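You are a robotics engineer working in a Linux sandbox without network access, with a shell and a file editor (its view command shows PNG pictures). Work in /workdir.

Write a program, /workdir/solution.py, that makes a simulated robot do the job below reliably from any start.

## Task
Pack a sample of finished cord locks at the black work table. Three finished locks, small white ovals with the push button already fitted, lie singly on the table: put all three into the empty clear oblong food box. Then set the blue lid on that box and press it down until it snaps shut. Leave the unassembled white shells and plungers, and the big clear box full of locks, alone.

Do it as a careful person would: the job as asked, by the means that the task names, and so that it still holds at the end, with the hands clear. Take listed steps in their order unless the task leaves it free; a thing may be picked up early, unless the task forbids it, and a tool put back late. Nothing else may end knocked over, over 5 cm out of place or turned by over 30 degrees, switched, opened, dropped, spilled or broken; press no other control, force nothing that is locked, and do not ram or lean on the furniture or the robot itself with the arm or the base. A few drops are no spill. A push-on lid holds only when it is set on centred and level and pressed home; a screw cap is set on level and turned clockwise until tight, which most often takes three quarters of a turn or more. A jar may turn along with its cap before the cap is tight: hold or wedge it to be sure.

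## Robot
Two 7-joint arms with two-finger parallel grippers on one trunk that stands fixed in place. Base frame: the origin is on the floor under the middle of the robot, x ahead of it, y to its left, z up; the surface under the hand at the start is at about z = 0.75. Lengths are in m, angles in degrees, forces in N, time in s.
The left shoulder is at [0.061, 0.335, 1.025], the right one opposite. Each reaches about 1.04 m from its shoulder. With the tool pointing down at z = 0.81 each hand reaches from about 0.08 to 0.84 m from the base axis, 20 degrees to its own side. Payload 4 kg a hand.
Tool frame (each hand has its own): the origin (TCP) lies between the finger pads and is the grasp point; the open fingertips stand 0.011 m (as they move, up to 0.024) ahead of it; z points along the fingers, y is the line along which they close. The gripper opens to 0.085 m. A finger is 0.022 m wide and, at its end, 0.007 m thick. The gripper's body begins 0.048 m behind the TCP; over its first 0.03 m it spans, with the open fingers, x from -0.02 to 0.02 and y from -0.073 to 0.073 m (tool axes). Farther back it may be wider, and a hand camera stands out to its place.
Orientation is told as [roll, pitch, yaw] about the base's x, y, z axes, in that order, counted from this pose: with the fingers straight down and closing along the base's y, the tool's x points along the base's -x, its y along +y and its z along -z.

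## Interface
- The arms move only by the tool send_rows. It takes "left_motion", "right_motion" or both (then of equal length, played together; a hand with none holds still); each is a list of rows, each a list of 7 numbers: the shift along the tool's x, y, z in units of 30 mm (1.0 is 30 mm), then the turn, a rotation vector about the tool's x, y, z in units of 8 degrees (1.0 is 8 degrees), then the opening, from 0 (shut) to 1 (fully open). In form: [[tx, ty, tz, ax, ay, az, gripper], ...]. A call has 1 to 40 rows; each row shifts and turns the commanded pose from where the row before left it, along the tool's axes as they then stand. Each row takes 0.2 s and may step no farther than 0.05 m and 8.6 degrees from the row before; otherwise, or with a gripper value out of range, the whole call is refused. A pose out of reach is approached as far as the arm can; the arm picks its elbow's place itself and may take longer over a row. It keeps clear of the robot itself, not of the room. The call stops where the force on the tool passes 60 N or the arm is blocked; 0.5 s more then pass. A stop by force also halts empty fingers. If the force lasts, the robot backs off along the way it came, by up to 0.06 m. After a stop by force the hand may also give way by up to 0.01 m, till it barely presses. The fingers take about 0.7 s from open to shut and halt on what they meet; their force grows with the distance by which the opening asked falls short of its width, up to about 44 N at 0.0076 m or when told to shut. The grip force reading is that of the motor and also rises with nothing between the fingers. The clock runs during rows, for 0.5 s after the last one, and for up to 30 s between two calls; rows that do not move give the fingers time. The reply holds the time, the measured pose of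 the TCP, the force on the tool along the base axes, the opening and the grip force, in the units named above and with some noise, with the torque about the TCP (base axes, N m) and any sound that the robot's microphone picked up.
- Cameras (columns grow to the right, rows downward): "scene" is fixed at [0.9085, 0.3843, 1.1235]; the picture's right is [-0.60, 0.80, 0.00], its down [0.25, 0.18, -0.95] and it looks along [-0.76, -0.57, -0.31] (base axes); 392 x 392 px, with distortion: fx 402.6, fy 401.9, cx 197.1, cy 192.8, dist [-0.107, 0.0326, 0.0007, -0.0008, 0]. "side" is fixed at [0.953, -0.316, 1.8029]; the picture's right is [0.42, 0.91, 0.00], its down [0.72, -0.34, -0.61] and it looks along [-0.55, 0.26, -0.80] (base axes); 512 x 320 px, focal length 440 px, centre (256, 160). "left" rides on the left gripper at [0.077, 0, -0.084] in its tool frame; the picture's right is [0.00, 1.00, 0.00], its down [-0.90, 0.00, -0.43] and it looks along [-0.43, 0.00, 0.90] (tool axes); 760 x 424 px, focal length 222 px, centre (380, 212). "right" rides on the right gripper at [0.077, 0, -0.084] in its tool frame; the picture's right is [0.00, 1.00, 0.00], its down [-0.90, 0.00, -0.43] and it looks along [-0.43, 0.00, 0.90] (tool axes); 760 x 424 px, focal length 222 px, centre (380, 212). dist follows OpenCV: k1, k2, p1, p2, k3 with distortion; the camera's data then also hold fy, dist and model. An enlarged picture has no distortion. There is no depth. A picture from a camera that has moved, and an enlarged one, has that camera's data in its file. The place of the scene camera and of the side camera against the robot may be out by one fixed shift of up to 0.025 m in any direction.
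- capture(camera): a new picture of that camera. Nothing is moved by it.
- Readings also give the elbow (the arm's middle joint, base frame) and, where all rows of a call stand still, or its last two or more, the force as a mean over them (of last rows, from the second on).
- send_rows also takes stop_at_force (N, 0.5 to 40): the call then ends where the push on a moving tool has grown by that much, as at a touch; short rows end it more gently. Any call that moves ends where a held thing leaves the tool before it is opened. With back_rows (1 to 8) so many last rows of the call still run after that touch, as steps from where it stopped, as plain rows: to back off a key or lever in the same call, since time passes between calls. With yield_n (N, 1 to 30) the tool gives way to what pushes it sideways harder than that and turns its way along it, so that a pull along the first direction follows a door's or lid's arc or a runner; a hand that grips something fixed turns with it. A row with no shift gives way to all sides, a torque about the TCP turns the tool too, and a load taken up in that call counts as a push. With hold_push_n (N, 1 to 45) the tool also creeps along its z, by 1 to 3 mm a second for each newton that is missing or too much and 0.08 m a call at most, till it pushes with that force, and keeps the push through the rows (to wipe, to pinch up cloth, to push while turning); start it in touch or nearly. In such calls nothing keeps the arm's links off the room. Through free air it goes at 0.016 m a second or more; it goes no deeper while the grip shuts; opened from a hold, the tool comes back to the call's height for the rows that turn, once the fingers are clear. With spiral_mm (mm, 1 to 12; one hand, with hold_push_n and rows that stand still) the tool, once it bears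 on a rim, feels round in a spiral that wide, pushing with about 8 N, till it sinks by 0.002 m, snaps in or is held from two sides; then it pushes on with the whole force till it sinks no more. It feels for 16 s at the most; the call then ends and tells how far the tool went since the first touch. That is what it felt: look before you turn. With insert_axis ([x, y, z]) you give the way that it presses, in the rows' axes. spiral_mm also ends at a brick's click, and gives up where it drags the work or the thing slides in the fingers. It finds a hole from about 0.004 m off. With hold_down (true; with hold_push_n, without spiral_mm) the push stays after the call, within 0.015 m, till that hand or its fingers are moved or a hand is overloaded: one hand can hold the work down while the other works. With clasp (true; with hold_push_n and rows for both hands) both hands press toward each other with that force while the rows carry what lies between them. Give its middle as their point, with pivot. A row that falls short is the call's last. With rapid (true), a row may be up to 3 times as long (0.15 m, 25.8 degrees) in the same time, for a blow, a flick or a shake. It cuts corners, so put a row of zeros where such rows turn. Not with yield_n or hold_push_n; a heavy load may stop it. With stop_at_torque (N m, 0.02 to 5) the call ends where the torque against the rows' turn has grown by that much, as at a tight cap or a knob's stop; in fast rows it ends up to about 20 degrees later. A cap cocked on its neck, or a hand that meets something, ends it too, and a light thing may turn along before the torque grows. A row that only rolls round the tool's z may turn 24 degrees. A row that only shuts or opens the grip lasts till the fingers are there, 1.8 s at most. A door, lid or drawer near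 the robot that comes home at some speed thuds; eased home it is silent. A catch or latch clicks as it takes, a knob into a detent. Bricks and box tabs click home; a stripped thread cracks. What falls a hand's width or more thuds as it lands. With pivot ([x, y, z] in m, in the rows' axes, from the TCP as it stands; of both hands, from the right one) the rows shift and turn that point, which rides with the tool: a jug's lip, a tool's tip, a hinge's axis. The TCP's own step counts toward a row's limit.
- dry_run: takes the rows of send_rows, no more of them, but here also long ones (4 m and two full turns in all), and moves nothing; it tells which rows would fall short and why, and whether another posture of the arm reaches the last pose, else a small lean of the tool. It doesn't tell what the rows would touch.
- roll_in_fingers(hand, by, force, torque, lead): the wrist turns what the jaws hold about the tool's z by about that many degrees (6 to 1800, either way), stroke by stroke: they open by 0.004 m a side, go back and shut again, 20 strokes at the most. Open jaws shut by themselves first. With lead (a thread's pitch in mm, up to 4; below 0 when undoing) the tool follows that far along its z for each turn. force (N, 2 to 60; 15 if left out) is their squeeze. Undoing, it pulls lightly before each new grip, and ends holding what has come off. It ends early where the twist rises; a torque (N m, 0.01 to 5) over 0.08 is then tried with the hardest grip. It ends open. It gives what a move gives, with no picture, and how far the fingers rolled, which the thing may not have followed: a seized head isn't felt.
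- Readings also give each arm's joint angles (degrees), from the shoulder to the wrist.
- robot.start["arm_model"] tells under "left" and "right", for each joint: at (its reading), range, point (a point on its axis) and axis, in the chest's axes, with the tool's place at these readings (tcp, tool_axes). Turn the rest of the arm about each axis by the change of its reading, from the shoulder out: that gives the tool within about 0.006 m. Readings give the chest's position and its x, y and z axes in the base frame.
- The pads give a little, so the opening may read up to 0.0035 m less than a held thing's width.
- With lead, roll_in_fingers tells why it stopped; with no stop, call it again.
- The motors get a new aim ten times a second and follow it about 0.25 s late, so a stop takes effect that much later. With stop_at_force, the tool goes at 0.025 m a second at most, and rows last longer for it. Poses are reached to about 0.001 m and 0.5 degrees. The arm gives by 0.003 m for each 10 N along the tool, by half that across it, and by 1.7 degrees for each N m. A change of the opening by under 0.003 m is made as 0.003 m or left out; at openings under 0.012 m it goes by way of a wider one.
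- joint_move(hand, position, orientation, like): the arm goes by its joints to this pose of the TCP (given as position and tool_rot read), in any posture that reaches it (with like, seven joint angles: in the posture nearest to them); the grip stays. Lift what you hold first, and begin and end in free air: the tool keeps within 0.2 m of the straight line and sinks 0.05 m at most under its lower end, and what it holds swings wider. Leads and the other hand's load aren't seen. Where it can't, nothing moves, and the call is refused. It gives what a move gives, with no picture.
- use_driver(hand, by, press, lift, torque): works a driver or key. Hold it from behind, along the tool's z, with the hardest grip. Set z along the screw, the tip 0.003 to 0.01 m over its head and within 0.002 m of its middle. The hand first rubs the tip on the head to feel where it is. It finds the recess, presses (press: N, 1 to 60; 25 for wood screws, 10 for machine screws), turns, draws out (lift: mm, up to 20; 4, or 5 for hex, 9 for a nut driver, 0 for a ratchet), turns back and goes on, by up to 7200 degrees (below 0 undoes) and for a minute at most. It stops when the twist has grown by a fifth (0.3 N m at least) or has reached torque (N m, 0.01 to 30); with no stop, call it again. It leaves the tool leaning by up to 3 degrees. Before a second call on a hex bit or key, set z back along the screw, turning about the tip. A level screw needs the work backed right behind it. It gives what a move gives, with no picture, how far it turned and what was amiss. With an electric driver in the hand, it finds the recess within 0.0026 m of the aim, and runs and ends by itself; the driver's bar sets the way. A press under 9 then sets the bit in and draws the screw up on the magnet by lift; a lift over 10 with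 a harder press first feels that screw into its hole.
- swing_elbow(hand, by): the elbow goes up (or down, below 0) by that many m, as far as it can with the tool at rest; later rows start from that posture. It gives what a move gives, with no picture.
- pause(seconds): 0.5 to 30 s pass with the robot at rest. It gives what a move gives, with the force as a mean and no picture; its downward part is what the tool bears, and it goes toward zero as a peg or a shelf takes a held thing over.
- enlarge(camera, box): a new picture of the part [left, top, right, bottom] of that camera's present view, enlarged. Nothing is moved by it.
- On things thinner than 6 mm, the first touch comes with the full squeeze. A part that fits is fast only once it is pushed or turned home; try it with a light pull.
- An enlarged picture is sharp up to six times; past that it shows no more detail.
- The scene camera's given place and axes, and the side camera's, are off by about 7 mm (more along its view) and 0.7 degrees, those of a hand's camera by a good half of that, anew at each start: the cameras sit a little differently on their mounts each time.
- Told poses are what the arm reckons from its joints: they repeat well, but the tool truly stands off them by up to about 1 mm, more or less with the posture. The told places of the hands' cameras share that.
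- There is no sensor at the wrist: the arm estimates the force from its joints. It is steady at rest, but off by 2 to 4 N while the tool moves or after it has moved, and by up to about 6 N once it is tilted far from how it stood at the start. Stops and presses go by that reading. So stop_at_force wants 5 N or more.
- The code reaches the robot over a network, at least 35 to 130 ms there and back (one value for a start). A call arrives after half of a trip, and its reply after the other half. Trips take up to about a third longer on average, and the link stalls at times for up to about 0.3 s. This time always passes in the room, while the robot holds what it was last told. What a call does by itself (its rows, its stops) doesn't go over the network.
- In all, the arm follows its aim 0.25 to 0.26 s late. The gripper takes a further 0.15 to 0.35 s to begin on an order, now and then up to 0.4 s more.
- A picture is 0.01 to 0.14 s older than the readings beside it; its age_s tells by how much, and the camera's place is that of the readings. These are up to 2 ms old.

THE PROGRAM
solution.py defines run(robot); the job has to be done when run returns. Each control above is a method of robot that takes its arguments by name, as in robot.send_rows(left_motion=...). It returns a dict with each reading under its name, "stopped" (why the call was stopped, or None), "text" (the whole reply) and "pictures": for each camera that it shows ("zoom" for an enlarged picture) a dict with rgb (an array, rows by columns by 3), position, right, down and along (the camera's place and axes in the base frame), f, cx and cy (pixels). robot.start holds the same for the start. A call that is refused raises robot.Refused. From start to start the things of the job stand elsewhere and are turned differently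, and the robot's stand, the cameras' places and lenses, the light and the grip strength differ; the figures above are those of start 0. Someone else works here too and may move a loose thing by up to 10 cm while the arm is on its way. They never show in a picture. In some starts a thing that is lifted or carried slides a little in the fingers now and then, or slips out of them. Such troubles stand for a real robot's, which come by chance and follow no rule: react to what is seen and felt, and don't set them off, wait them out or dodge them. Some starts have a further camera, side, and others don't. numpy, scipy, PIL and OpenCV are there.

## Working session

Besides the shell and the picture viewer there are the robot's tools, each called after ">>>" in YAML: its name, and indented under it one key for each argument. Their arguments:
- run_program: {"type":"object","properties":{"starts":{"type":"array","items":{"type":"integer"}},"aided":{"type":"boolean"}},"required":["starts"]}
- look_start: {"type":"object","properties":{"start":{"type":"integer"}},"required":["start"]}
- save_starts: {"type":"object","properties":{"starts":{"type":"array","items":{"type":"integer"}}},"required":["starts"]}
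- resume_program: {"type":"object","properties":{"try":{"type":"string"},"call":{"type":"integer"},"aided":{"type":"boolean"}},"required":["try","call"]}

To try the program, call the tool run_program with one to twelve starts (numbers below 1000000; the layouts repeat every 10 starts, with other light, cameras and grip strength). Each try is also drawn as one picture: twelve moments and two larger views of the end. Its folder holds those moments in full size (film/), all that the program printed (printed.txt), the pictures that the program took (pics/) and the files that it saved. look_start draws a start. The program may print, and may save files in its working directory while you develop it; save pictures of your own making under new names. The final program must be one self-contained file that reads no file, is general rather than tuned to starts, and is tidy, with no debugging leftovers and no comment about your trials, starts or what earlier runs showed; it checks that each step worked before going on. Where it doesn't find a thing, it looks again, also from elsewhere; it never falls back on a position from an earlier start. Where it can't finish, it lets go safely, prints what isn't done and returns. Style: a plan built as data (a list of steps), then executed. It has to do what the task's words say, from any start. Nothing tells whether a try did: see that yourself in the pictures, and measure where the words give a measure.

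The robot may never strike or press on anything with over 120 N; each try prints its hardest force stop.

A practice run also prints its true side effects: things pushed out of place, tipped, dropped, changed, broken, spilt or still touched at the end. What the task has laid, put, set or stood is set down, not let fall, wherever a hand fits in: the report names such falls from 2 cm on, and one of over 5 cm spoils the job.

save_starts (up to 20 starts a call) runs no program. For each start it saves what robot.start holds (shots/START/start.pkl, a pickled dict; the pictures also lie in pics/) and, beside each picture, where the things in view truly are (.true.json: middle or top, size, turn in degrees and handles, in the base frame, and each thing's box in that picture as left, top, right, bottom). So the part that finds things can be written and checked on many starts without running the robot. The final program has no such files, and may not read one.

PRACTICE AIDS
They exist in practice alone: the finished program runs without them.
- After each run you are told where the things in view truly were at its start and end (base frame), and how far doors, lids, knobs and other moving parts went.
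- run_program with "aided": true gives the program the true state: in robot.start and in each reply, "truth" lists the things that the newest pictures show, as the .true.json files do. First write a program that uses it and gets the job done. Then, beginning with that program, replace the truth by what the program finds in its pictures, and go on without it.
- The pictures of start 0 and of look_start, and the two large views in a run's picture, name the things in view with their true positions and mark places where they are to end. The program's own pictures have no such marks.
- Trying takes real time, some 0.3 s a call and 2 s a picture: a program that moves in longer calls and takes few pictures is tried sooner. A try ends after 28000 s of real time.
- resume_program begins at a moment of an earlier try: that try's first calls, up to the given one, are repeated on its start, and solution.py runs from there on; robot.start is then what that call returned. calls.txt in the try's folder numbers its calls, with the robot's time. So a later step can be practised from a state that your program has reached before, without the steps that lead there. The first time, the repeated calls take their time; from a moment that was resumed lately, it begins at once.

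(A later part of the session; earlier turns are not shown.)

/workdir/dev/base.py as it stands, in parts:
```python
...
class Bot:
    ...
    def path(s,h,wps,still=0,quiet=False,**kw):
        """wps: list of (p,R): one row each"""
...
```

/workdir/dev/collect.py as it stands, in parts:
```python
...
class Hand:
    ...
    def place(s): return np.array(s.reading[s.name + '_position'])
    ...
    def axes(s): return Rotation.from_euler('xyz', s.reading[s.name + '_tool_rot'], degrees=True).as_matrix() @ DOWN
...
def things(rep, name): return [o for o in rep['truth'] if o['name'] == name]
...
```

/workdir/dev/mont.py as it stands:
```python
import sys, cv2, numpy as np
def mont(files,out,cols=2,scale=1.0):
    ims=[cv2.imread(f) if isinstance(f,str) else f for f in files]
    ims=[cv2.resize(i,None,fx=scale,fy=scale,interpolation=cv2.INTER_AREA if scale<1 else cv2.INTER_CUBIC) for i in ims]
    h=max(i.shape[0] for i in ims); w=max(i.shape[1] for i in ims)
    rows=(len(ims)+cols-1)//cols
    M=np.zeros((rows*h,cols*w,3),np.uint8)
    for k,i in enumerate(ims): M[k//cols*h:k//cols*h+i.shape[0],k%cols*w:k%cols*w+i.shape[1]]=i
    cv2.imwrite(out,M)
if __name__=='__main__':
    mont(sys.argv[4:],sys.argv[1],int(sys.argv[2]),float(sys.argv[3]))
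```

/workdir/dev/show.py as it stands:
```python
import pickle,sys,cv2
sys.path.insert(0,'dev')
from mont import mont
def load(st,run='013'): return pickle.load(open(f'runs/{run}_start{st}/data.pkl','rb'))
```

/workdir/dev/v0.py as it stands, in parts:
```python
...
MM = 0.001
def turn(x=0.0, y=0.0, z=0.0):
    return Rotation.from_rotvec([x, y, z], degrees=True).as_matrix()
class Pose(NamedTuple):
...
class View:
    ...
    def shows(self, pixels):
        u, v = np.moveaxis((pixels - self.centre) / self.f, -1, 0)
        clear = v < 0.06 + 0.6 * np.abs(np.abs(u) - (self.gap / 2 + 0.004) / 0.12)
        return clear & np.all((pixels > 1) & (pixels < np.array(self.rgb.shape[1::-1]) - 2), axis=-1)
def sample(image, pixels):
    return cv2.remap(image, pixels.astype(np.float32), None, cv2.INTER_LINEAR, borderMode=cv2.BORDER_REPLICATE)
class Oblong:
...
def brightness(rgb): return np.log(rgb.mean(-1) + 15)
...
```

View /workdir/dbg/m.png

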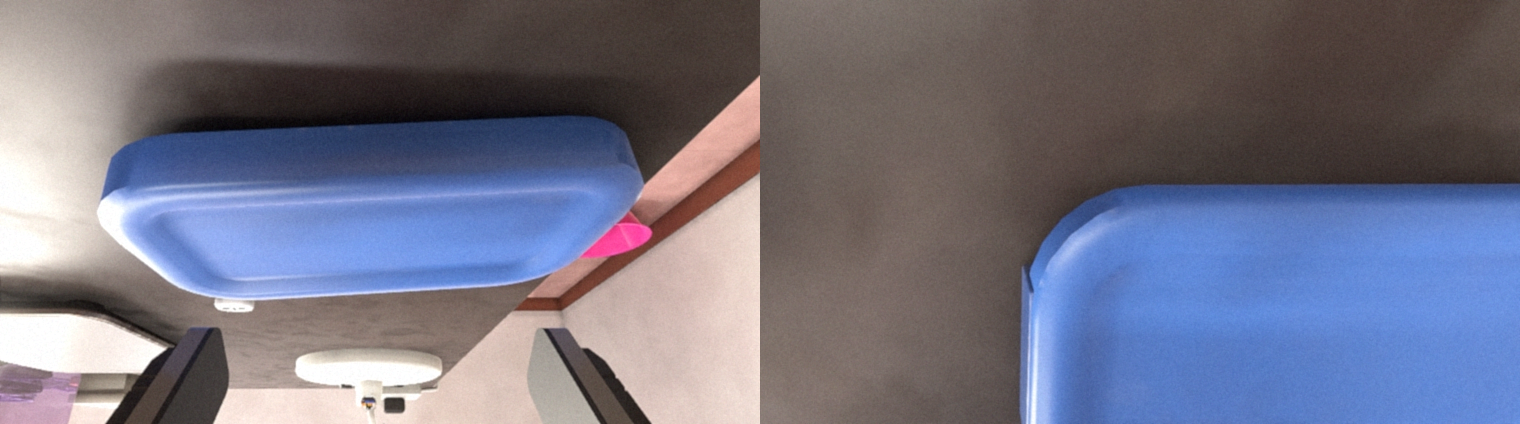

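```bash
cd /workdir; cat > dev/v1.py <<'E'
from v0 import *
BOX=Oblong([(162,90,26,-1.3),(143,71,17,-58)],brightness,0.03)
LID=Oblong([(170,98,30,0.5),(170,98,30,14),(167,95,28.5,16.3)],blueness,0.1,plain_ends=False)
class Chart:
    """A view redrawn as seen from straight above, true to scale on one level."""
    def __init__(self, view, middle, half, cell):
        self.cell = cell
        xs, ys = (np.arange(-h, h, cell) for h in np.broadcast_to(half, 2))
        self.points = np.dstack([*np.meshgrid(xs, ys), np.zeros((len(ys), len(xs)))]) + middle
        pixels = view.pixels(self.points)
        shrink = view.f * cell / np.linalg.norm(view.camera.place - middle)
        rgb = cv2.GaussianBlur(view.rgb, (0, 0), 0.4 * shrink) if shrink > 1.5 else view.rgb
        self.rgb = sample(rgb, pixels)
        steep = np.linalg.norm(self.points - view.camera.place, axis=-1) < 2 * (view.camera.place[2] - middle[2])
        self.shown = view.shows(pixels) & steep
def is_blue(rgb):
    return (rgb[..., 2] > 1.35 * rgb[..., 0] + 12) & (rgb[..., 2] > 1.15 * rgb[..., 1]) & (rgb[...,1] > 1.08*rgb[...,0])
def peaks(score, floor, apart, most):
    score = score.copy(); found = []
    while len(found) < most:
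        _, best, _, (col, row) = cv2.minMaxLoc(score)
        if best < floor: break
        found.append((best, row, col))
        cv2.circle(score, (col, row), int(apart), -1.0, -1)
    return found
def spot_box(view, middle, half):
    chart = Chart(view, middle, half, 2 * MM)
    shade = cv2.GaussianBlur(brightness(chart.rgb), (0, 0), 0.7)
    slope = np.dstack([cv2.Scharr(shade, -1, 1, 0), cv2.Scharr(shade, -1, 0, 1)]) / 32
    slope /= np.linalg.norm(slope, axis=-1, keepdims=True) + 0.025
    slope[cv2.dilate((is_blue(chart.rgb) | ~chart.shown).astype(np.uint8), np.ones((5, 5))) > 0] = 0
    yaws = np.arange(0, 180, 3); scores = []
    for yaw in yaws:
        kernel = np.zeros((95, 95, 2), np.float32)
        col, row = np.rint((BOX.rings[0] @ turn(z=yaw).T)[:, :2] / chart.cell + 47).astype(int).T
        np.add.at(kernel, (row, col), -(BOX.normals @ turn(z=yaw).T)[:, :2] / len(row))
        scores.append(sum(cv2.filter2D(slope[..., i], -1, kernel[..., i], borderType=cv2.BORDER_CONSTANT) for i in (0, 1)))
    scores = np.array(scores)
    return [(s, Pose(chart.points[row, col], turn(z=yaws[scores[:, row, col].argmax()]))) for s, row, col in peaks(scores.max(0), 0.15, 25, 3)]
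def spot_lid(view, middle, half):
    chart = Chart(view, middle, half, 2 * MM)
    blue = cv2.morphologyEx((is_blue(chart.rgb) & chart.shown).astype(np.uint8), cv2.MORPH_OPEN, np.ones((3, 3)))
    count, labels, stats, _ = cv2.connectedComponentsWithStats(blue)
    found = []
    for label in 1 + np.argsort(-stats[1:, cv2.CC_STAT_AREA]):
        points = chart.points[labels == label]
        if len(points) * chart.cell ** 2 < 0.002: break
        centre, size, yaw = cv2.minAreaRect(points[:, :2].astype(np.float32))
        found.append((len(points) * chart.cell ** 2, Pose(np.array([*centre, middle[2]]), turn(z=yaw + 90 * (size[1] > size[0])))))
    return found
def lock_pattern(heading, cell, button=True):
    fine = 4; n = int(0.020 / cell)
    g = (np.arange((2 * n + 1) * fine) - ((2 * n + 1) * fine - 1) / 2) * cell / fine / MM
    x, y, _ = np.moveaxis(np.dstack([*np.meshgrid(g, g), np.zeros((len(g), len(g)))]) @ turn(z=heading), -1, 0)
    body = np.abs(x / 8.8) ** 2.4 + np.abs(y / 12.3) ** 2.4 < 1
    if button: body |= (x > 0) & (x < 13.6) & (np.abs(y) < 8.2)
    holes = (np.hypot(x - 0.5, np.abs(y) - 5) < 2.2) | ((np.abs(y) < 0.7) & (np.abs(x - 0.8) < 3))
    return cv2.resize((body * (1 - 0.4 * holes)).astype(np.float32), (2 * n + 1,) * 2, interpolation=cv2.INTER_AREA)
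def spot_locks(view, middle, half, cell, floor=0.5, button=True):
    chart = Chart(view, middle, np.add(half,0.02), cell)
    white = chart.rgb.min(-1)
    headings = np.arange(0, 360, 10)
    patterns = [lock_pattern(h, cell, button) for h in headings]
    scores = np.array([cv2.matchTemplate(white, p, cv2.TM_CCOEFF_NORMED) for p in patterns])
    n = len(patterns[0]) // 2
    shown = cv2.erode(chart.shown.astype(np.uint8), np.ones((n,n)))[n:-n, n:-n]
    found = []
    for s, row, col in peaks(scores.max(0) * shown, floor, 0.016 / cell, 12):
        k = scores[:, row, col].argmax()
        patch = white[row:row + 2 * n + 1, col:col + 2 * n + 1]
        ratio = np.median(patch[patterns[k] > 0.9]) / (np.median(patch[patterns[k] < 0.1]) + 1)
        found.append((s, Pose(chart.points[row + n, col + n], turn(z=headings[k])), ratio))
    return found
E
cat > dev/t4.py <<'E'
import sys,time,json,glob; sys.path.insert(0,'dev')
from show import *; from v1 import *
np.set_printoptions(precision=1,suppress=True,linewidth=200)
yw=lambda P: np.degrees(np.arctan2(P.axes[1,0],P.axes[0,0]))
for st in range(20):
    s=pickle.load(open(f'shots/{st}/start.pkl','rb'))
    T={}
    for f in sorted(glob.glob(f'shots/{st}/pics/*.true.json')):
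        for o in json.load(open(f))['things']: T.setdefault(o['name'],{})[tuple(o['centre'])]=o
    box=list(T['lidded box'].values())[0]; lid=list(T['lid'].values())[0]; locks=np.array(list(T['finished cord lock']))
    for h in ('left','right'):
        v=View(s['pictures'][h]); c=v.camera.place; t=time.time()
        b=spot_box(v,np.array([0.55,c[1],0.81]),(0.4,0.6))
        l=spot_lid(v,np.array([0.55,c[1],0.765]),(0.4,0.6))
        k=spot_locks(v,np.array([0.55,c[1],0.754]),(0.4,0.6),1.5*MM,0.55)
        print(st,h[0],'B',' '.join('%.2f:%.0f/%.0f'%(sc,np.linalg.norm(P.place[:2]-box['centre'][:2])*1000,(yw(P)-box['yaw']+90)%180-90) for sc,P in b),
          '| L',' '.join('%.4f:%.0f/%.0f'%(sc,np.linalg.norm(P.place[:2]-lid['centre'][:2])*1000,(yw(P)-lid['yaw']+90)%180-90) for sc,P in l),
          '| K',' '.join('%.2f%s(%.1f)'%(sc,'*' if np.linalg.norm(P.place-locks,axis=1).min()<0.02 else '',r) for sc,P,r in k[:6]),'%.1fs'%(time.time()-t))
E
python3 dev/t4.py
```

```text
0 l B 0.84:5/-1 0.57:204/83 0.51:388/-13 | L 0.0167:6/-0 | K 0.95*(4.1) 0.95*(3.5) 0.94*(3.8) 0.75(1.8) 0.69(1.0) 0.69(1.5) 1.5s
0 r B 0.88:6/-1 0.39:213/77 0.38:56/89 | L 0.0163:13/-0 | K 0.96*(3.5) 0.96*(3.5) 0.92*(4.4) 0.78(2.1) 0.77(1.5) 0.74(1.1) 1.4s
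1 l B 0.79:7/0 0.61:124/-6 0.47:170/84 | L 0.0172:5/-0 | K 0.95*(3.2) 0.95*(3.8) 0.94*(3.4) 0.74(1.1) 0.72(1.0) 0.69(1.0) 1.4s
1 r B 0.71:2/0 0.41:418/-9 0.41:150/-6 | L 0.0143:11/1 | K 0.97*(3.1) 0.96*(3.2) 0.90*(4.1) 0.78(2.2) 0.71(1.1) 0.69(1.1) 1.4s
2 l B 0.74:4/2 0.46:250/2 0.44:395/-1 | L 0.0178:5/-0 | K 0.96*(4.6) 0.89*(2.9) 0.81(1.5) 0.76(1.0) 0.70(1.1) 0.66(1.4) 1.4s
2 r B 0.93:7/-1 0.38:62/-7 0.37:275/-88 | L 0.0165:12/-0 | K 0.97*(4.3) 0.97*(4.1) 0.83(2.7) 0.74(1.1) 0.74(1.6) 0.69(1.0) 1.4s
3 l B 0.61:2/-1 0.45:304/-82 0.41:405/5 | L 0.0169:4/-0 | K 0.96*(2.9) 0.95*(3.4) 0.94*(3.7) 0.80(1.4) 0.74(1.1) 0.74(1.0) 1.4s
3 r B 0.63:3/-1 0.58:319/-82 0.55:347/-85 | L 0.0170:8/2 | K 0.95*(3.4) 0.95*(3.4) 0.86(2.2) 0.77(1.0) 0.76(1.0) 0.75(1.1) 1.3s
4 l B 0.87:2/0 0.44:333/15 0.43:316/18 | L 0.0160:5/-0 | K 0.96*(4.0) 0.96*(3.5) 0.96*(4.1) 0.78(1.6) 0.70(1.1) 0.70(1.1) 1.4s
4 r B 0.82:5/0 0.54:174/-78 0.46:409/-75 | L 0.0179:4/-0 | K 0.96*(3.8) 0.95*(3.9) 0.93*(4.7) 0.78(2.0) 0.75(1.1) 0.73(1.1) 1.3s
5 l B 0.84:8/-2 0.44:320/10 0.43:337/16 | L 0.0155:5/-0 | K 0.96*(2.6) 0.96*(3.1) 0.96*(3.6) 0.78(1.3) 0.75(1.4) 0.74(1.1) 1.4s
5 r B 0.82:3/-2 0.38:280/10 0.35:53/88 | L 0.0178:8/-0 | K 0.96*(2.8) 0.96*(2.8) 0.88*(3.6) 0.82(2.0) 0.74(1.1) 0.69(2.9) 1.4s
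6 l B 0.88:7/1 0.47:372/-41 0.43:354/52 | L 0.0162:1/-0 | K 0.96*(3.6) 0.95*(4.5) 0.95*(5.0) 0.89(1.8) 0.78(1.1) 0.72(1.5) 1.4s
6 r B 0.88:7/1 0.48:192/-41 0.41:421/-44 | L 0.0169:13/-0 | K 0.96*(4.4) 0.95*(4.2) 0.92*(5.0) 0.82(2.2) 0.73(2.9) 0.73(1.1) 1.4s
7 l B 0.83:5/-1 0.60:189/83 0.46:370/-13 | L 0.0165:4/-0 | K 0.94*(3.8) 0.94*(3.0) 0.93*(3.9) 0.76(1.4) 0.74(1.4) 0.70(1.1) 1.3s
7 r B 0.90:5/2 0.44:187/83 0.41:49/8 | L 0.0165:11/-0 | K 0.96*(3.3) 0.95*(3.0) 0.91*(4.3) 0.83(1.9) 0.74(1.1) 0.74(1.4) 1.3s
8 l B 0.57:6/-1 0.46:282/14 0.45:360/14 | L 0.0172:5/-0 | K 0.95*(3.0) 0.93*(2.1) 0.79*(3.5) 0.72(1.1) 0.68(1.1) 0.67(1.1) 1.3s
8 r B 0.77:4/2 0.34:243/14 0.34:48/-85 | L 0.0170:12/-0 | K 0.97*(3.3) 0.96*(3.1) 0.91*(4.2) 0.85(2.1) 0.77(1.1) 0.74(1.1) 1.3s
9 l B 0.79:3/2 0.45:373/-22 0.43:355/-25 | L 0.0168:3/-0 | K 0.95*(3.9) 0.95*(3.1) 0.94*(3.8) 0.80(1.5) 0.73(1.1) 0.71(1.0) 1.3s
9 r B 0.86:2/-1 0.46:252/68 0.36:711/71 | L 0.0166:6/-0 | K 0.95*(3.9) 0.95*(3.5) 0.93*(4.8) 0.85(1.9) 0.74(1.4) 0.70(1.1) 1.3s
10 l B 0.80:7/-1 0.50:206/83 0.45:325/-10 | L 0.0168:4/1 | K 0.96*(3.6) 0.96*(4.5) 0.95*(4.7) 0.75(1.1) 0.74(1.4) 0.70(1.0) 1.4s
10 r B 0.79:10/-1 0.41:426/86 0.40:257/-10 | L 0.0156:22/-0 | K 0.98*(4.3) 0.96*(4.3) 0.93*(5.5) 0.73(1.1) 0.71(1.9) 0.70(1.1) 1.3s
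11 l B 0.87:3/0 0.52:357/-9 0.50:130/-6 | L 0.0159:6/-0 | K 0.96*(3.1) 0.96*(3.7) 0.95*(3.9) 0.74(1.1) 0.70(1.0) 0.65(1.0) 1.3s
11 r B 0.72:15/0 0.44:143/-6 0.37:194/84 | L 0.0154:8/2 | K 0.96*(2.9) 0.94*(2.7) 0.91*(4.2) 0.82(1.9) 0.74(1.1) 0.73(1.4) 1.3s
12 l B 0.84:5/-1 0.49:383/-10 0.41:306/-82 | L 0.0163:2/-0 | K 0.97*(3.7) 0.95*(4.5) 0.94*(2.9) 0.84(1.5) 0.76(1.1) 0.74(1.0) 1.3s
12 r B 0.89:8/-1 0.43:377/2 0.39:283/-88 | L 0.0167:11/-0 | K 0.97*(4.0) 0.97*(3.8) 0.94*(5.2) 0.89(2.3) 0.77(1.1) 0.75(1.1) 1.3s
13 l B 0.62:9/-1 0.48:414/5 0.44:365/-85 | L 0.0167:4/1 | K 0.97*(3.8) 0.96*(3.0) 0.95*(4.1) 0.71(1.1) 0.70(1.1) 0.68(1.1) 1.3s
13 r B 0.71:3/-1 0.35:290/-85 0.35:283/8 | L 0.0168:10/-0 | K 0.96*(3.1) 0.96*(3.0) 0.78(2.4) 0.74*(3.4) 0.72(3.1) 0.71(1.1) 1.3s
14 l B 0.72:5/0 0.51:358/15 0.43:492/15 | L 0.0166:5/-0 | K 0.97*(4.3) 0.96*(3.9) 0.96*(4.7) 0.74(1.1) 0.66(1.1) 0.66(1.0) 1.3s
14 r B 0.88:2/0 0.40:164/-72 0.39:51/87 | L 0.0165:8/-0 | K 0.96*(3.5) 0.94*(3.3) 0.91*(4.5) 0.84(2.1) 0.74(1.3) 0.73(1.1) 1.3s
15 l B 0.82:4/1 0.48:338/13 0.42:359/16 | L 0.0163:4/1 | K 0.96*(4.2) 0.96*(4.6) 0.95*(3.3) 0.78(1.5) 0.77(1.0) 0.72(1.1) 1.4s
15 r B 0.87:2/-2 0.39:273/10 0.35:85/-2 | L 0.0176:3/-0 | K 0.97*(3.4) 0.96*(3.4) 0.92*(4.3) 0.81(2.4) 0.73(1.1) 0.70(1.1) 1.3s
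16 l B 0.87:4/1 0.44:370/-56 0.42:52/-89 | L 0.0169:3/-0 | K 0.95*(3.6) 0.94*(3.0) 0.93*(4.3) 0.87(1.4) 0.75(1.1) 0.75(1.0) 1.4s
16 r B 0.90:7/1 0.44:329/-44 0.41:267/46 | L 0.0166:16/-0 | K 0.97*(3.6) 0.94*(3.5) 0.86(2.1) 0.75(1.1) 0.73(1.1) 0.73(1.1) 1.3s
17 l B 0.89:3/-1 0.52:332/-7 0.45:369/-13 | L 0.0171:3/-0 | K 0.96*(3.8) 0.96*(4.1) 0.94*(4.2) 0.75(1.1) 0.73(1.5) 0.72(1.1) 1.4s
17 r B 0.90:8/-1 0.44:416/83 0.40:61/2 | L 0.0166:14/-0 | K 0.98*(3.2) 0.98*(3.3) 0.93*(4.3) 0.73(2.0) 0.69(3.0) 0.68(1.1) 1.3s
18 l B 0.58:4/-1 0.44:394/-76 0.44:271/14 | L 0.0168:1/-0 | K 0.96*(3.2) 0.94*(2.5) 0.94*(3.8) 0.71(1.1) 0.67(1.1) 0.66(1.0) 1.4s
18 r B 0.64:4/-1 0.51:360/-76 0.45:398/-76 | L 0.0158:12/-0 | K 0.96*(3.3) 0.96*(3.3) 0.84(2.0) 0.80*(4.5) 0.78(1.1) 0.72(1.1) 1.3s
19 l B 0.72:12/-1 0.53:256/68 0.47:430/-25 | L 0.0172:9/-0 | K 0.96*(3.8) 0.95*(2.9) 0.95*(3.9) 0.75(1.1) 0.73(1.3) 0.67(1.2) 1.3s
19 r B 0.84:5/-1 0.42:253/65 0.36:205/62 | L 0.0175:6/-0 | K 0.95*(3.6) 0.94*(3.1) 0.88*(4.1) 0.87(2.0) 0.74(1.1) 0.72(1.1) 1.2s
```

Create /workdir/dev/sol.py:
```python
"""Pack three finished cord locks into the food box, set the lid on and press it shut.

Everything is found with the hand cameras. Each hand first works out how its camera really
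sits, from several views of the box's rim. Lengths are in m and angles in degrees, except
where a name or a comment says mm.
"""
from functools import partial
from typing import Callable, NamedTuple

import cv2
import numpy as np
from scipy.optimize import least_squares
from scipy.spatial.transform import Rotation

MM = 0.001
UP = np.array([0.0, 0.0, 1.0])
DOWN = np.diag([-1.0, 1.0, -1.0])   # tool axes with the fingers down, at yaw 0

# The robot
ROUGH_TABLE = 0.75
SHOULDER = np.array([0.061, 0.335])
REACH = 0.72                        # level distance from the shoulder, fingers down
FULL_OPENING = 0.085
FINGERTIP = 0.0246                  # ahead of the TCP, fingers nearly shut
TOUCH = 6.0                         # N

# The things. The box's frame lies in the middle of its rim. The lid's lies in the middle of
# its skirt's lower edge, with x toward the tab that hangs lowest. A lock's x is its button's way.
BOX_HEIGHT = 0.061
BOX_DEPTH = 0.057
LOCK_MIDDLE = 0.004                 # over what it lies on
LID_SEAT = 0.0085                   # how far the skirt of a seated lid reaches below the rim
LID_RECESS = 0.0134                 # height of the floor of the lid's top
LID_RIDGE = 0.0428                  # from the lid's middle to the ridge along its long side
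SLOTS = [(-0.021, -0.0145), (0.021, 0.0145), (0.021, -0.0145), (-0.021, 0.0145)]

# Camera places (x, y, yaw) from which the left hand searches; mirrored for the right one.
LOOKOUTS = [(0.35, 0.12, 20), (0.52, 0.10, 110), (0.36, 0.36, 50), (0.30, 0.02, 120),
            (0.50, 0.30, 190)]

# The lid fits with half a millimetre to spare, so it is hooked on and drags the light box
# into line: first by its far side, then by its tab end. Each stage gives its rows, then the
# leading corner's overhang along and across and its depth (mm), then the lid's roll and pitch.
HOOK = [(0, 5, 5, -8, 8, 3.5), (5, 5, 5, 7, 8, 3.5), (6, 5, -3, 7, 8, 3.5),
        (4, 5, -4, 5.5, 4, 2.9), (8, 5, -6, 5.5, 0, 2.9), (1, 5, -5.6, 6, 0, 3.5),
        (7, -4.5, -5.6, 6, 0, 3.5), (8, -6.5, -5.6, 4.5, 0, 0), (1, -6.5, -5.6, 5.5, 0, 0)]


class Setback(Exception):
    """Something did not go as expected; the step may be tried again."""


def expect(condition, otherwise):
    if not condition:
        raise Setback(otherwise)


# ---------------------------------------------------------------- geometry

def turn(x=0.0, y=0.0, z=0.0):
    return Rotation.from_rotvec([x, y, z], degrees=True).as_matrix()


def turn_vector(axes):
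    return Rotation.from_matrix(axes).as_rotvec(degrees=True)


def wrap(angle, period=360.0):
    return (angle + period / 2) % period - period / 2


def yaw_of(axes):
    return np.degrees(np.arctan2(axes[1, 0] - axes[0, 1], axes[0, 0] + axes[1, 1]))


def apart(a, b):
    """Distance as seen from above."""
    return np.linalg.norm(np.subtract(a[:2], b[:2]))


class Pose(NamedTuple):
    place: np.ndarray
    axes: np.ndarray = np.eye(3)

    @property
    def yaw(self):
        return yaw_of(self.axes)

    @property
    def tilt(self):
        return np.degrees(np.arccos(min(1.0, abs(self.axes[2, 2]))))

    def carry(self, points):
        return np.asarray(points) @ self.axes.T + self.place

    def local(self, points):
        return (np.asarray(points) - self.place) @ self.axes

    def __matmul__(self, other):
        return Pose(self.carry(other.place), self.axes @ other.axes)

    def inverse(self):
        return Pose(-self.place @ self.axes, self.axes.T)

    def moved(self, x=0.0, y=0.0, z=0.0):
        """Shifted along its own axes."""
        return Pose(self.carry([x, y, z]), self.axes)

    def turned(self, x=0.0, y=0.0, z=0.0):
        """Turned about its own axes."""
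        return Pose(self.place, self.axes @ turn(x, y, z))

    def nudged(self, by):
        """Shifted by three numbers in mm and turned by three more."""
        return self.moved(*(MM * by[:3])).turned(*by[3:])

    def at_height(self, z):
        return Pose(np.array([*self.place[:2], z]), self.axes)

    def near(self, other, distance, angle):
        return (np.linalg.norm(self.place - other.place) < distance
                and np.linalg.norm(turn_vector(self.axes.T @ other.axes)) < angle)


ORIGIN = Pose(np.zeros(3))


def pointing_down(place, yaw):
    return Pose(np.array(place, float), turn(z=yaw) @ DOWN)


# ---------------------------------------------------------------- pictures

def camera_of(picture):
    axes = np.array([picture[key] for key in ("right", "down", "along")]).T
    return Pose(np.array(picture["position"]), Rotation.from_matrix(axes).as_matrix())


def sample(image, pixels):
    return cv2.remap(image, pixels.astype(np.float32), None, cv2.INTER_LINEAR,
                     borderMode=cv2.BORDER_REPLICATE)


def brightness(rgb):
    return np.log(rgb.mean(-1) + 15)


def blueness(rgb):
    return (rgb[..., 2] - 0.6 * rgb[..., 0]) / 100


def is_blue(rgb):
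    red, green, blue = np.moveaxis(rgb, -1, 0)
    return (blue > 1.35 * red + 12) & (blue > 1.15 * green) & (green > 1.08 * red)


class View:
    """A hand camera's picture; mount is the camera's true pose against the told one."""

    def __init__(self, picture, mount, finger_gap):
        self.rgb = picture["rgb"].astype(np.float32)
        self.told = camera_of(picture)
        self.camera = self.told @ mount
        self.f = picture["f"]
        self.centre = np.array([picture["cx"], picture["cy"]]) - 0.5
        self.size = np.array(self.rgb.shape[1::-1])
        self.finger_gap = finger_gap

    def pixels(self, points, camera=None):
        local = (camera or self.camera).local(points)
        return self.f * local[..., :2] / np.maximum(local[..., 2:], MM) + self.centre

    def shows(self, pixels):
        """Which pixels lie in the picture and clear of the hand's own fingers."""
        u, v = np.moveaxis((pixels - self.centre) / self.f, -1, 0)
        clear = v < 0.06 + 0.6 * np.abs(np.abs(u) - (self.finger_gap / 2 + 0.004) / 0.12)
        return clear & np.all((pixels > 1) & (pixels < self.size - 2), axis=-1)


class Chart:
    """Part of a view, redrawn from straight above and true to scale at one height."""

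    def __init__(self, view, middle, half, cell):
        self.cell = cell
        xs, ys = np.meshgrid(*(np.arange(-h, h, cell) for h in np.broadcast_to(half, 2)))
        self.points = np.dstack([xs, ys, 0 * xs]) + middle
        pixels = view.pixels(self.points)
        height = view.camera.place[2] - middle[2]
        shrink = view.f * cell / height
        self.rgb = sample(cv2.GaussianBlur(view.rgb, (0, 0), max(0.1, 0.4 * shrink)), pixels)
        steep = np.linalg.norm(self.points - view.camera.place, axis=-1) < 2 * height
        self.shown = view.shows(pixels) & steep


def peaks(score, least, spacing, most):
    """The highest cells of a score map that lie apart, as (score, row, column)."""
    score, found = score.copy(), []
    while len(found) < most:
        _, best, _, (column, row) = cv2.minMaxLoc(score)
        if best < least:
            break
        found.append((best, row, column))
        cv2.circle(score, (column, row), int(spacing), -1.0, -1)
    return found


# ---------------------------------------------------------------- fitting outlines

class Oblong:
    """A body with rounded corners, as rings of (length, width, corner radius, height) in mm.

    shade turns a picture into values that fall by more than `faint` across the body's edge.
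    """

    def __init__(self, rings, shade, faint, plain_ends):
        self.shade, self.faint = shade, faint
        self.length, self.width, self.radius = MM * np.array(rings[0][:3])
        spots = [(t, s, 90 * s) for s in (1, -1) for t in np.linspace(-0.95, 0.95, 30)]
        spots += [(np.sign(180 - (a + 90) % 360), np.sign(180 - a), a) for a in np.arange(4.5, 360, 9)]
        if plain_ends:
            spots += [(s, t, 90 - 90 * s) for s in (1, -1) for t in np.linspace(-0.9, 0.9, 16)]
        x, y, angle = np.array(spots).T
        self.normals = np.c_[np.cos(np.radians(angle)), np.sin(np.radians(angle)), 0 * x]
        self.rings = MM * np.array([
            np.c_[x * (length / 2 - r), y * (width / 2 - r), z + 0 * x] + r * self.normals
            for length, width, r, z in rings])

    def silhouette(self, eye):
        rays = self.rings - eye
        spread = np.sum(rays * self.normals, axis=-1) / np.abs(rays[..., 2])
        return self.rings[spread.argmax(0), np.arange(len(self.normals))]

    def gap(self, pose, points):
        """How far points lie outside the body, as seen from above."""
        beyond = np.abs(pose.local(points)[..., :2]) - np.array([self.length, self.width]) / 2
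        return np.linalg.norm(np.maximum(beyond + self.radius, 0), axis=-1) - self.radius


BOX = Oblong([(162, 90, 26, -1.3), (143, 71, 17, -58)], brightness, 0.03, plain_ends=True)
LID = Oblong([(170, 98, 30, 0.5), (170, 98, 30, 14), (167, 95, 28.5, 16.3)], blueness, 0.1,
             plain_ends=False)


class Edges(NamedTuple):
    """Where points of an outline were seen: their pixels times gauge should come to level (mm)."""
    view: View
    points: np.ndarray
    gauge: np.ndarray
    level: np.ndarray
    sought: int

    def misses(self, pose, camera=None):
        pixels = self.view.pixels(pose.carry(self.points), camera)
        return np.sum(self.gauge * pixels, axis=1) - self.level

    def agreement(self, pose, camera=None):
        return np.sum(np.abs(self.misses(pose, camera)) < 0.8) / max(self.sought, 60)


def trace(shape, view, pose, reach):
    """Find the outermost edge within reach (mm) of each point of the expected outline."""
    points = shape.silhouette(pose.local(view.camera.place))
    here, outside, beside = (view.pixels(pose.carry(points + MM * step))
                             for step in (0, shape.normals, np.cross(UP, shape.normals)))
    tangent = beside - here
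    normal = tangent[:, ::-1] * [1, -1] / (np.linalg.norm(tangent, axis=1, keepdims=True) + 1e-9)
    normal *= np.sign(np.sum(normal * (outside - here), axis=1, keepdims=True))
    scale = view.f * MM / np.maximum(view.camera.local(pose.carry(points))[:, 2:], 0.05)

    step = max(reach / 24, 0.12)
    step_pixels = step * np.median(scale)
    offsets = np.arange(-32, 33) * step
    lines = here[:, None] + offsets[:, None] * (normal * scale)[:, None]
    image = cv2.GaussianBlur(shape.shade(view.rgb), (0, 0), 0.7 * max(1, step_pixels))
    profile = np.mean([sample(image, lines + t * tangent[:, None])
                       for t in np.linspace(-1.2, 1.2, 5)], axis=0)
    span = int(np.clip(round(1 / step_pixels), 1, 6))
    fall = np.roll(profile, span, 1) - np.roll(profile, -span, 1)
    edge = (fall > np.roll(fall, 1, 1)) & (fall >= np.roll(fall, -1, 1))
    edge &= (np.abs(offsets) <= reach) & view.shows(lines)
    edge &= fall > np.clip(0.4 * np.max(fall * edge, axis=1, keepdims=True),
                           shape.faint, 3 * shape.faint)

    sought = view.shows(here)
    rows = np.flatnonzero(edge.any(1) & sought)
    at = len(offsets) - 1 - edge[rows, ::-1].argmax(1)
    before, top, after = (fall[rows, at + d] for d in (-1, 0, 1))
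    offset = offsets[at] + step * 0.5 * (before - after) / (before - 2 * top + after)
    gauge = (normal / scale)[rows]
    return Edges(view, points[rows], gauge, np.sum(gauge * here[rows], axis=1) + offset, sought.sum())


def settle(misses, slack, start, tolerance):
    """Robust least squares; slack tells how far each unknown is expected to stray from zero."""
    slack = np.asarray(slack, float)

    def cost(values):
        miss = misses(values) / tolerance
        return np.r_[0.3 * np.sign(miss) * np.sqrt(np.log1p(miss ** 2)), values / slack]

    return least_squares(cost, start, x_scale=slack, max_nfev=25, ftol=1e-4).x


def fit(shape, views, guess, slack, reaches=(9, 4, 2, 1.5)):
    """The pose near guess that suits the views best, and the share of its outline that agrees."""
    change = np.zeros(6)
    for reach in reaches:
        traces = [trace(shape, view, guess.nudged(change), reach) for view in views]
        change = settle(lambda c: np.concatenate([t.misses(guess.nudged(c)) for t in traces]),
                        slack, change, max(reach / 5, 0.3))
    pose = guess.nudged(change)
    return pose, min(t.agreement(pose) for t in traces)


def fit_mount(traces, box):
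    """The camera's mount and the box's pose that explain several views of the box at once."""
    def misses(change):
        pose, mount = box.nudged(change[:6]), ORIGIN.nudged(change[6:])
        return np.concatenate([t.misses(pose, t.view.told @ mount) for t in traces])

    change = np.zeros(12)
    for tolerance in (5, 1, 0.3):
        change = settle(misses, (30, 30, 15, 1e-3, 1e-3, 10, 5, 5, 7, 0.6, 0.6, 0.6), change, tolerance)
    pose, mount = box.nudged(change[:6]), ORIGIN.nudged(change[6:])
    return mount, pose, min(t.agreement(pose, t.view.told @ mount) for t in traces)


# ---------------------------------------------------------------- spotting things

def spot_box(view, middle, half, height_slack):
    """The box's pose, if its rim shows within `half` of middle."""
    chart = Chart(view, middle, np.add(half, 0.1), 2 * MM)
    shade = cv2.GaussianBlur(brightness(chart.rgb), (0, 0), 0.7)
    slope = np.dstack([cv2.Scharr(shade, -1, 1, 0), cv2.Scharr(shade, -1, 0, 1)]) / 32
    slope /= np.linalg.norm(slope, axis=-1, keepdims=True) + 0.025
    slope[cv2.dilate((is_blue(chart.rgb) | ~chart.shown).astype(np.uint8), np.ones((5, 5))) > 0] = 0
    yaws, scores = np.arange(0, 180, 3), []
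    for yaw in yaws:
        rim, normals = ((a @ turn(z=yaw).T)[:, :2] for a in (BOX.rings[0], BOX.normals))
        columns, rows = np.rint(rim / chart.cell + 47).astype(int).T
        kernel = np.zeros((95, 95, 2), np.float32)
        np.add.at(kernel, (rows, columns), -normals / len(rim))
        scores.append(sum(cv2.filter2D(slope[..., i], -1, kernel[..., i], borderType=cv2.BORDER_CONSTANT)
                          for i in (0, 1)))
    scores = np.array(scores)
    guesses = [Pose(chart.points[row, column], turn(z=yaws[scores[:, row, column].argmax()]))
               for _, row, column in peaks(scores.max(0), 0.25, 25, 3)]
    fits = [fit_box(view, guess, height_slack) for guess in guesses]
    pose, agreement = max(fits, key=lambda found: found[1], default=(None, 0))
    return pose if agreement > 0.6 else None


def fit_box(view, guess, height_slack):
    return fit(BOX, [view], guess, (15, 15, height_slack, 1e-3, 1e-3, 8), (6, 4, 2, 1.5))


def spot_lid(view, middle, half):
    """A rough, level pose of the largest blue thing, if it is large enough to be the lid."""
    chart = Chart(view, middle, half, 2 * MM)
    blue = (is_blue(chart.rgb) & chart.shown).astype(np.uint8)
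    count, labels = cv2.connectedComponents(cv2.morphologyEx(blue, cv2.MORPH_OPEN, np.ones((3, 3))))
    points = max((chart.points[labels == label] for label in range(1, count)), key=len, default=[])
    if len(points) * chart.cell ** 2 < 0.3 * LID.length * LID.width:
        return None
    centre, size, yaw = cv2.minAreaRect(points[:, :2].astype(np.float32))
    return Pose(np.array([*centre, middle[2]]), turn(z=yaw + 90 * (size[1] > size[0])))


def lock_pattern(yaw, cell, button=True):
    """How a lock looks from above: an oval shell with two holes and a slot, and its button."""
    size = 2 * int(0.02 / cell) + 1
    xs, ys = np.meshgrid(*2 * [(np.arange(4 * size) - (4 * size - 1) / 2) * cell / 4 / MM])
    x, y, _ = np.moveaxis(np.dstack([xs, ys, 0 * xs]) @ turn(z=yaw), -1, 0)
    body = np.abs(x / 8.8) ** 2.4 + np.abs(y / 12.3) ** 2.4 < 1
    body |= button & (x > 0) & (x < 13.6) & (np.abs(y) < 8.2)
    holes = (np.hypot(x - 0.5, np.abs(y) - 5) < 2.2) | ((np.abs(y) < 0.7) & (np.abs(x - 0.8) < 3))
    pattern = (body * (1 - 0.4 * holes)).astype(np.float32)
    return cv2.resize(pattern, (size, size), interpolation=cv2.INTER_AREA)


def spot_locks(view, middle, half, cell, least, contrast):
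    """Poses of white things that look more like a finished lock than a bare shell, best first."""
    chart = Chart(view, middle, np.add(half, 0.02), cell)
    white = chart.rgb.min(-1)
    yaws = np.arange(0, 360, 10 if cell > MM else 4)
    patterns = [lock_pattern(yaw, cell) for yaw in yaws]
    scores = np.array([cv2.matchTemplate(white, p, cv2.TM_CCOEFF_NORMED) for p in patterns])
    bare = np.max([cv2.matchTemplate(white, lock_pattern(yaw, cell, False), cv2.TM_CCOEFF_NORMED)
                   for yaw in range(0, 180, 10)], axis=0)
    bare = cv2.dilate(bare, np.ones((int(0.008 / cell),) * 2))
    size = len(patterns[0])
    inner = np.s_[size // 2:-(size // 2), size // 2:-(size // 2)]
    shown = cv2.erode(chart.shown.astype(np.uint8), np.ones((size // 2,) * 2))[inner]
    locks = []
    for score, row, column in peaks(scores.max(0) * shown, least, 0.016 / cell, 12):
        best = scores[:, row, column].argmax()
        patch = chart.rgb[row:row + size, column:column + size]
        body = np.median(patch[patterns[best] > 0.9], axis=0)
        ground = np.median(patch[patterns[best] < 0.1], axis=0)
        if score > bare[row, column] and body.min() > max(0.7 * body.max(), contrast * ground.min()):
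            locks.append(Pose(chart.points[inner][row, column], turn(z=yaws[best])))
    return locks


# ---------------------------------------------------------------- a hand

class Hand:
    def __init__(self, robot, name, side):
        self.robot, self.name, self.side = robot, name, side
        self.reading = robot.start
        self.yaw = yaw_of(self.pose.axes @ DOWN)    # counted on through whole turns
        self.opening = FULL_OPENING
        self.mount = ORIGIN
        self.calibrated = False
        self.held_width = None                      # least width while it holds something
        self.sounds = []
        self.plain = View(robot.start["pictures"][name], ORIGIN, FULL_OPENING)
        self.eye = self.pose.inverse() @ self.plain.told

    @property
    def pose(self):
        angles = self.reading[self.name + "_tool_rot"]
        return Pose(np.array(self.reading[self.name + "_position"]),
                    Rotation.from_euler("xyz", angles, degrees=True).as_matrix() @ DOWN)

    @property
    def width(self):
        return self.reading[self.name + "_gripper_width"]

    def stretch(self, place):
        return apart(place, SHOULDER * [1, self.side])

    def easy_yaw(self, yaw, middle=80):
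        """Of yaw and its opposite, the one that leaves the wrist more room."""
        return self.side * middle + wrap(yaw - self.side * middle, 180)

    def unwound(self, axes):
        """The yaw of these tool axes that the wrist reaches with the least turning."""
        yaw = self.yaw + wrap(yaw_of(axes @ DOWN) - self.yaw)
        return yaw + 360 * self.side * (int(self.side * yaw < -45) - int(self.side * yaw > 325))

    def line(self, start, goal, step, about=np.zeros(3)):
        """Poses, one a row, that take the tool point `about` straight from start to goal."""
        yaws = np.array([self.yaw + wrap(yaw_of(start.axes @ DOWN) - self.yaw), self.unwound(goal.axes)])
        ends = np.array([[*pose.carry(about), *turn_vector(pose.axes @ DOWN @ turn(z=-yaw)), yaw]
                         for pose, yaw in zip((start, goal), yaws)])
        change = ends[1] - ends[0]
        rows = int(max(np.linalg.norm(change[:3]) / step, np.linalg.norm(change[3:]) / 7.5)) + 1
        return [Pose(v[:3], turn(*v[3:6]) @ turn(z=v[6]) @ DOWN).moved(*-about)
                for v in np.linspace(*ends, rows + 1)[1:]]

    def follow(self, poses, rest=2, **options):
        """Run through the poses and rest; False if the call was stopped."""
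        poses = [self.pose, *poses]
        steps = [a.inverse() @ b for a, b in zip(poses, poses[1:])] + [ORIGIN] * rest
        rows = [[*(s.place / 0.03), *(turn_vector(s.axes) / 8), self.opening / FULL_OPENING] for s in steps]
        yaws = self.yaw + np.cumsum([wrap(yaw_of(b.axes @ a.axes.T)) for a, b in zip(poses[:1] + poses, poses)])
        for first in range(0, len(rows), 40):
            motion = {self.name + "_motion": np.array(rows[first:first + 40]).tolist()}
            self.reading = self.robot.send_rows(**motion, **options)
            self.sounds += [line for line in self.reading["text"].splitlines() if line.startswith("heard")]
            if self.reading["stopped"]:
                break
        now = self.pose
        nearest = np.argmin([np.linalg.norm(p.place - now.place) + 0.1 * np.linalg.norm(p.axes - now.axes)
                             for p in poses])
        self.yaw = yaws[nearest] + wrap(yaw_of(now.axes @ DOWN) - yaws[nearest])
        if self.held_width and self.width < self.held_width:
            self.held_width = None
            raise Setback("it slipped out of the fingers")
        return not self.reading["stopped"]

    def move(self, goal, step=0.04, about=np.zeros(3)):
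        """Go through free air; False if the goal is out of reach."""
        expect(self.follow(self.line(self.pose, goal, step, about)), "the arm was stopped on its way")
        return self.pose.near(goal, 0.004, 2)

    def reach(self, goal, **options):
        expect(self.move(goal, **options), "the place is out of the arm's reach")

    def feel_to(self, goal):
        """Go slowly, and slower at the end, till the goal or a touch; returns the way left."""
        way = goal.place - self.pose.place
        last = Pose(goal.place - way * min(1, 0.014 / (np.linalg.norm(way) + 1e-9)), goal.axes)
        self.follow(self.line(self.pose, last, 0.005) + self.line(last, goal, 0.002), stop_at_force=TOUCH)
        return np.linalg.norm(goal.place - self.pose.place)

    def rise_to(self, height):
        if self.pose.place[2] < height - 0.005:
            self.move(self.pose.at_height(height), step=0.025)

    def grip(self, opening):
        self.held_width, self.opening = None, opening
        self.follow([], rest=3)

    def aim(self, target, yaw, height, aside=0.0, roll=0.0):
        """Put the camera over the target, with the fingers out of the way."""
        camera = pointing_down(target, yaw).moved(0.025, aside, -height).turned(x=roll)
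        self.move(camera.moved(*-self.eye.place))

    def look(self, target=None, radius=None):
        """A new picture; with a target, enlarged to show that much of its surroundings."""
        if target is not None:
            ring = [target + turn(z=angle) @ [radius, 0, 0] for angle in range(0, 360, 30)]
            pixels = self.plain.pixels(ring, self.pose @ self.eye @ self.mount)
            corners = np.clip([pixels.min(0), pixels.max(0)], 0, self.plain.size).astype(int)
            if np.all(corners[1] - corners[0] > 30):
                reply = self.robot.enlarge(camera=self.name, box=corners.ravel().tolist())
                return View(reply["pictures"]["zoom"], self.mount, self.width)
        return View(self.robot.capture(camera=self.name)["pictures"][self.name], self.mount, self.width)


# ---------------------------------------------------------------- the job

def lid_grasp(side):
    """The tool's pose in the lid's frame when it pinches the ridge opposite the given side."""
    return pointing_down([0, -side * LID_RIDGE, LID_RECESS + FINGERTIP], 180)


def hook_pose(side, along, across, depth, roll, pitch):
    """The lid's pose in the box's frame at a stage of HOOK."""
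    corner = MM * np.array([81 + along, side * (45 + across), -depth])
    return Pose(corner, turn(-side * roll, pitch)).moved(-0.0815, -side * 0.0455)


class Job:
    def __init__(self, robot):
        self.hands = [Hand(robot, "right", -1), Hand(robot, "left", 1)]
        self.hand = None            # the one at work; the other is parked
        self.box = None
        self.lid = None
        self.packed = []            # places of the locks in the box's frame
        self.leads = []             # where further locks may lie
        self.dismissed = []         # leads that turned out to be something else
        self.taken_from = None      # the tool's pose when it took what it holds

    @property
    def table(self):
        return self.box.place[2] - BOX_HEIGHT if self.box else ROUGH_TABLE

    @property
    def travel_height(self):
        return self.table + BOX_HEIGHT + FINGERTIP + 0.035

    # ------------------------------------------------------------ hands

    def park(self, hand):
        hand.rise_to(self.travel_height)
        hand.move(pointing_down([0.33, 0.42 * hand.side, self.table + 0.3], 45 * hand.side))

    def use(self, hand):
        if hand is not self.hand:
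            self.park(self.hands[hand is self.hands[0]])
            self.hand = hand
        hand.rise_to(self.travel_height)
        return hand

    def hand_for(self, *places):
        """The hand that reaches all these places best, with its camera calibrated."""
        hand = self.use(min(self.hands, key=lambda h: max(h.stretch(place) for place in places)))
        if not hand.calibrated:
            self.calibrate(hand)
        return hand

    def let_go(self):
        """Put back whatever is still held, and get the hand up."""
        hand = self.hand
        try:
            if hand and hand.held_width:
                hand.rise_to(self.travel_height)
                hand.move(self.taken_from.at_height(hand.pose.place[2]), step=0.025)
                hand.feel_to(self.taken_from.at_height(self.table + FINGERTIP - 0.002))
                hand.grip(hand.width + 0.012)
            if hand:
                hand.rise_to(self.travel_height)
        except Setback as setback:
            print(f"While letting go: {setback}.")

    def clear(self):
        for hand in self.hands:
            try:
                self.park(hand)
            except Setback as setback:
                print(f"The {hand.name} hand is not parked: {setback}.")

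    # ------------------------------------------------------------ looking

    def scout(self, last_seen=None):
        """Views from one place after another, first from over where a thing was last seen."""
        hands = sorted(self.hands, key=lambda hand: hand is not self.hand)
        spots = [(hand, x, hand.side * y, yaw) for hand in hands for x, y, yaw in LOOKOUTS]
        if last_seen is not None:
            hand = next((h for h in hands if h.stretch(last_seen) < REACH - 0.1), hands[1])
            spots = [(hand, *last_seen[:2], yaw) for yaw in (30, 120, 210)] + spots
        for hand, x, y, yaw in spots:
            self.use(hand).opening = FULL_OPENING
            hand.aim([x, y, self.table], hand.side * yaw, 0.34)
            yield hand.look(), np.array([x + 0.1, y, self.table])

    def find_box(self):
        for view, middle in self.scout(self.box.place if self.box else None):
            box = spot_box(view, middle + BOX_HEIGHT * UP, (0.3, 0.4), 2 if self.hand.calibrated else 12)
            if box:
                self.box = box.at_height(self.table + BOX_HEIGHT)
                return
        raise Setback("the box is nowhere to be seen")

    def calibrate(self, hand):
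        """Look at the box with the hand turned and leant various ways."""
        traces, hand.opening = [], FULL_OPENING
        for yaw, height, roll in ((190, 0.25, 0), (100, 0.2, 22), (100, 0.2, -22), (20, 0.25, 0)):
            hand.aim(self.box.place, hand.side * yaw, height, roll=roll)
            view = hand.look(self.box.place, 0.11)
            seen = spot_box(view, self.box.place, 0.03, 12)
            if not seen:
                self.find_box()
                raise Setback("the box was not where it had been")
            traces.append(trace(BOX, view, seen, 1.5))
        guess = self.box.turned(z=wrap(seen.yaw - self.box.yaw, 180))
        traces = [t if abs(wrap(t.yaw - guess.yaw)) < 90 else t for t in traces] if False else traces
        mount, box, agreement = fit_mount(traces, guess)
        expect(agreement > 0.6, "the views of the box do not agree")
        hand.mount, hand.calibrated, self.box = mount, True, box
```

```text
New file created successfully at /workdir/dev/sol.py
```

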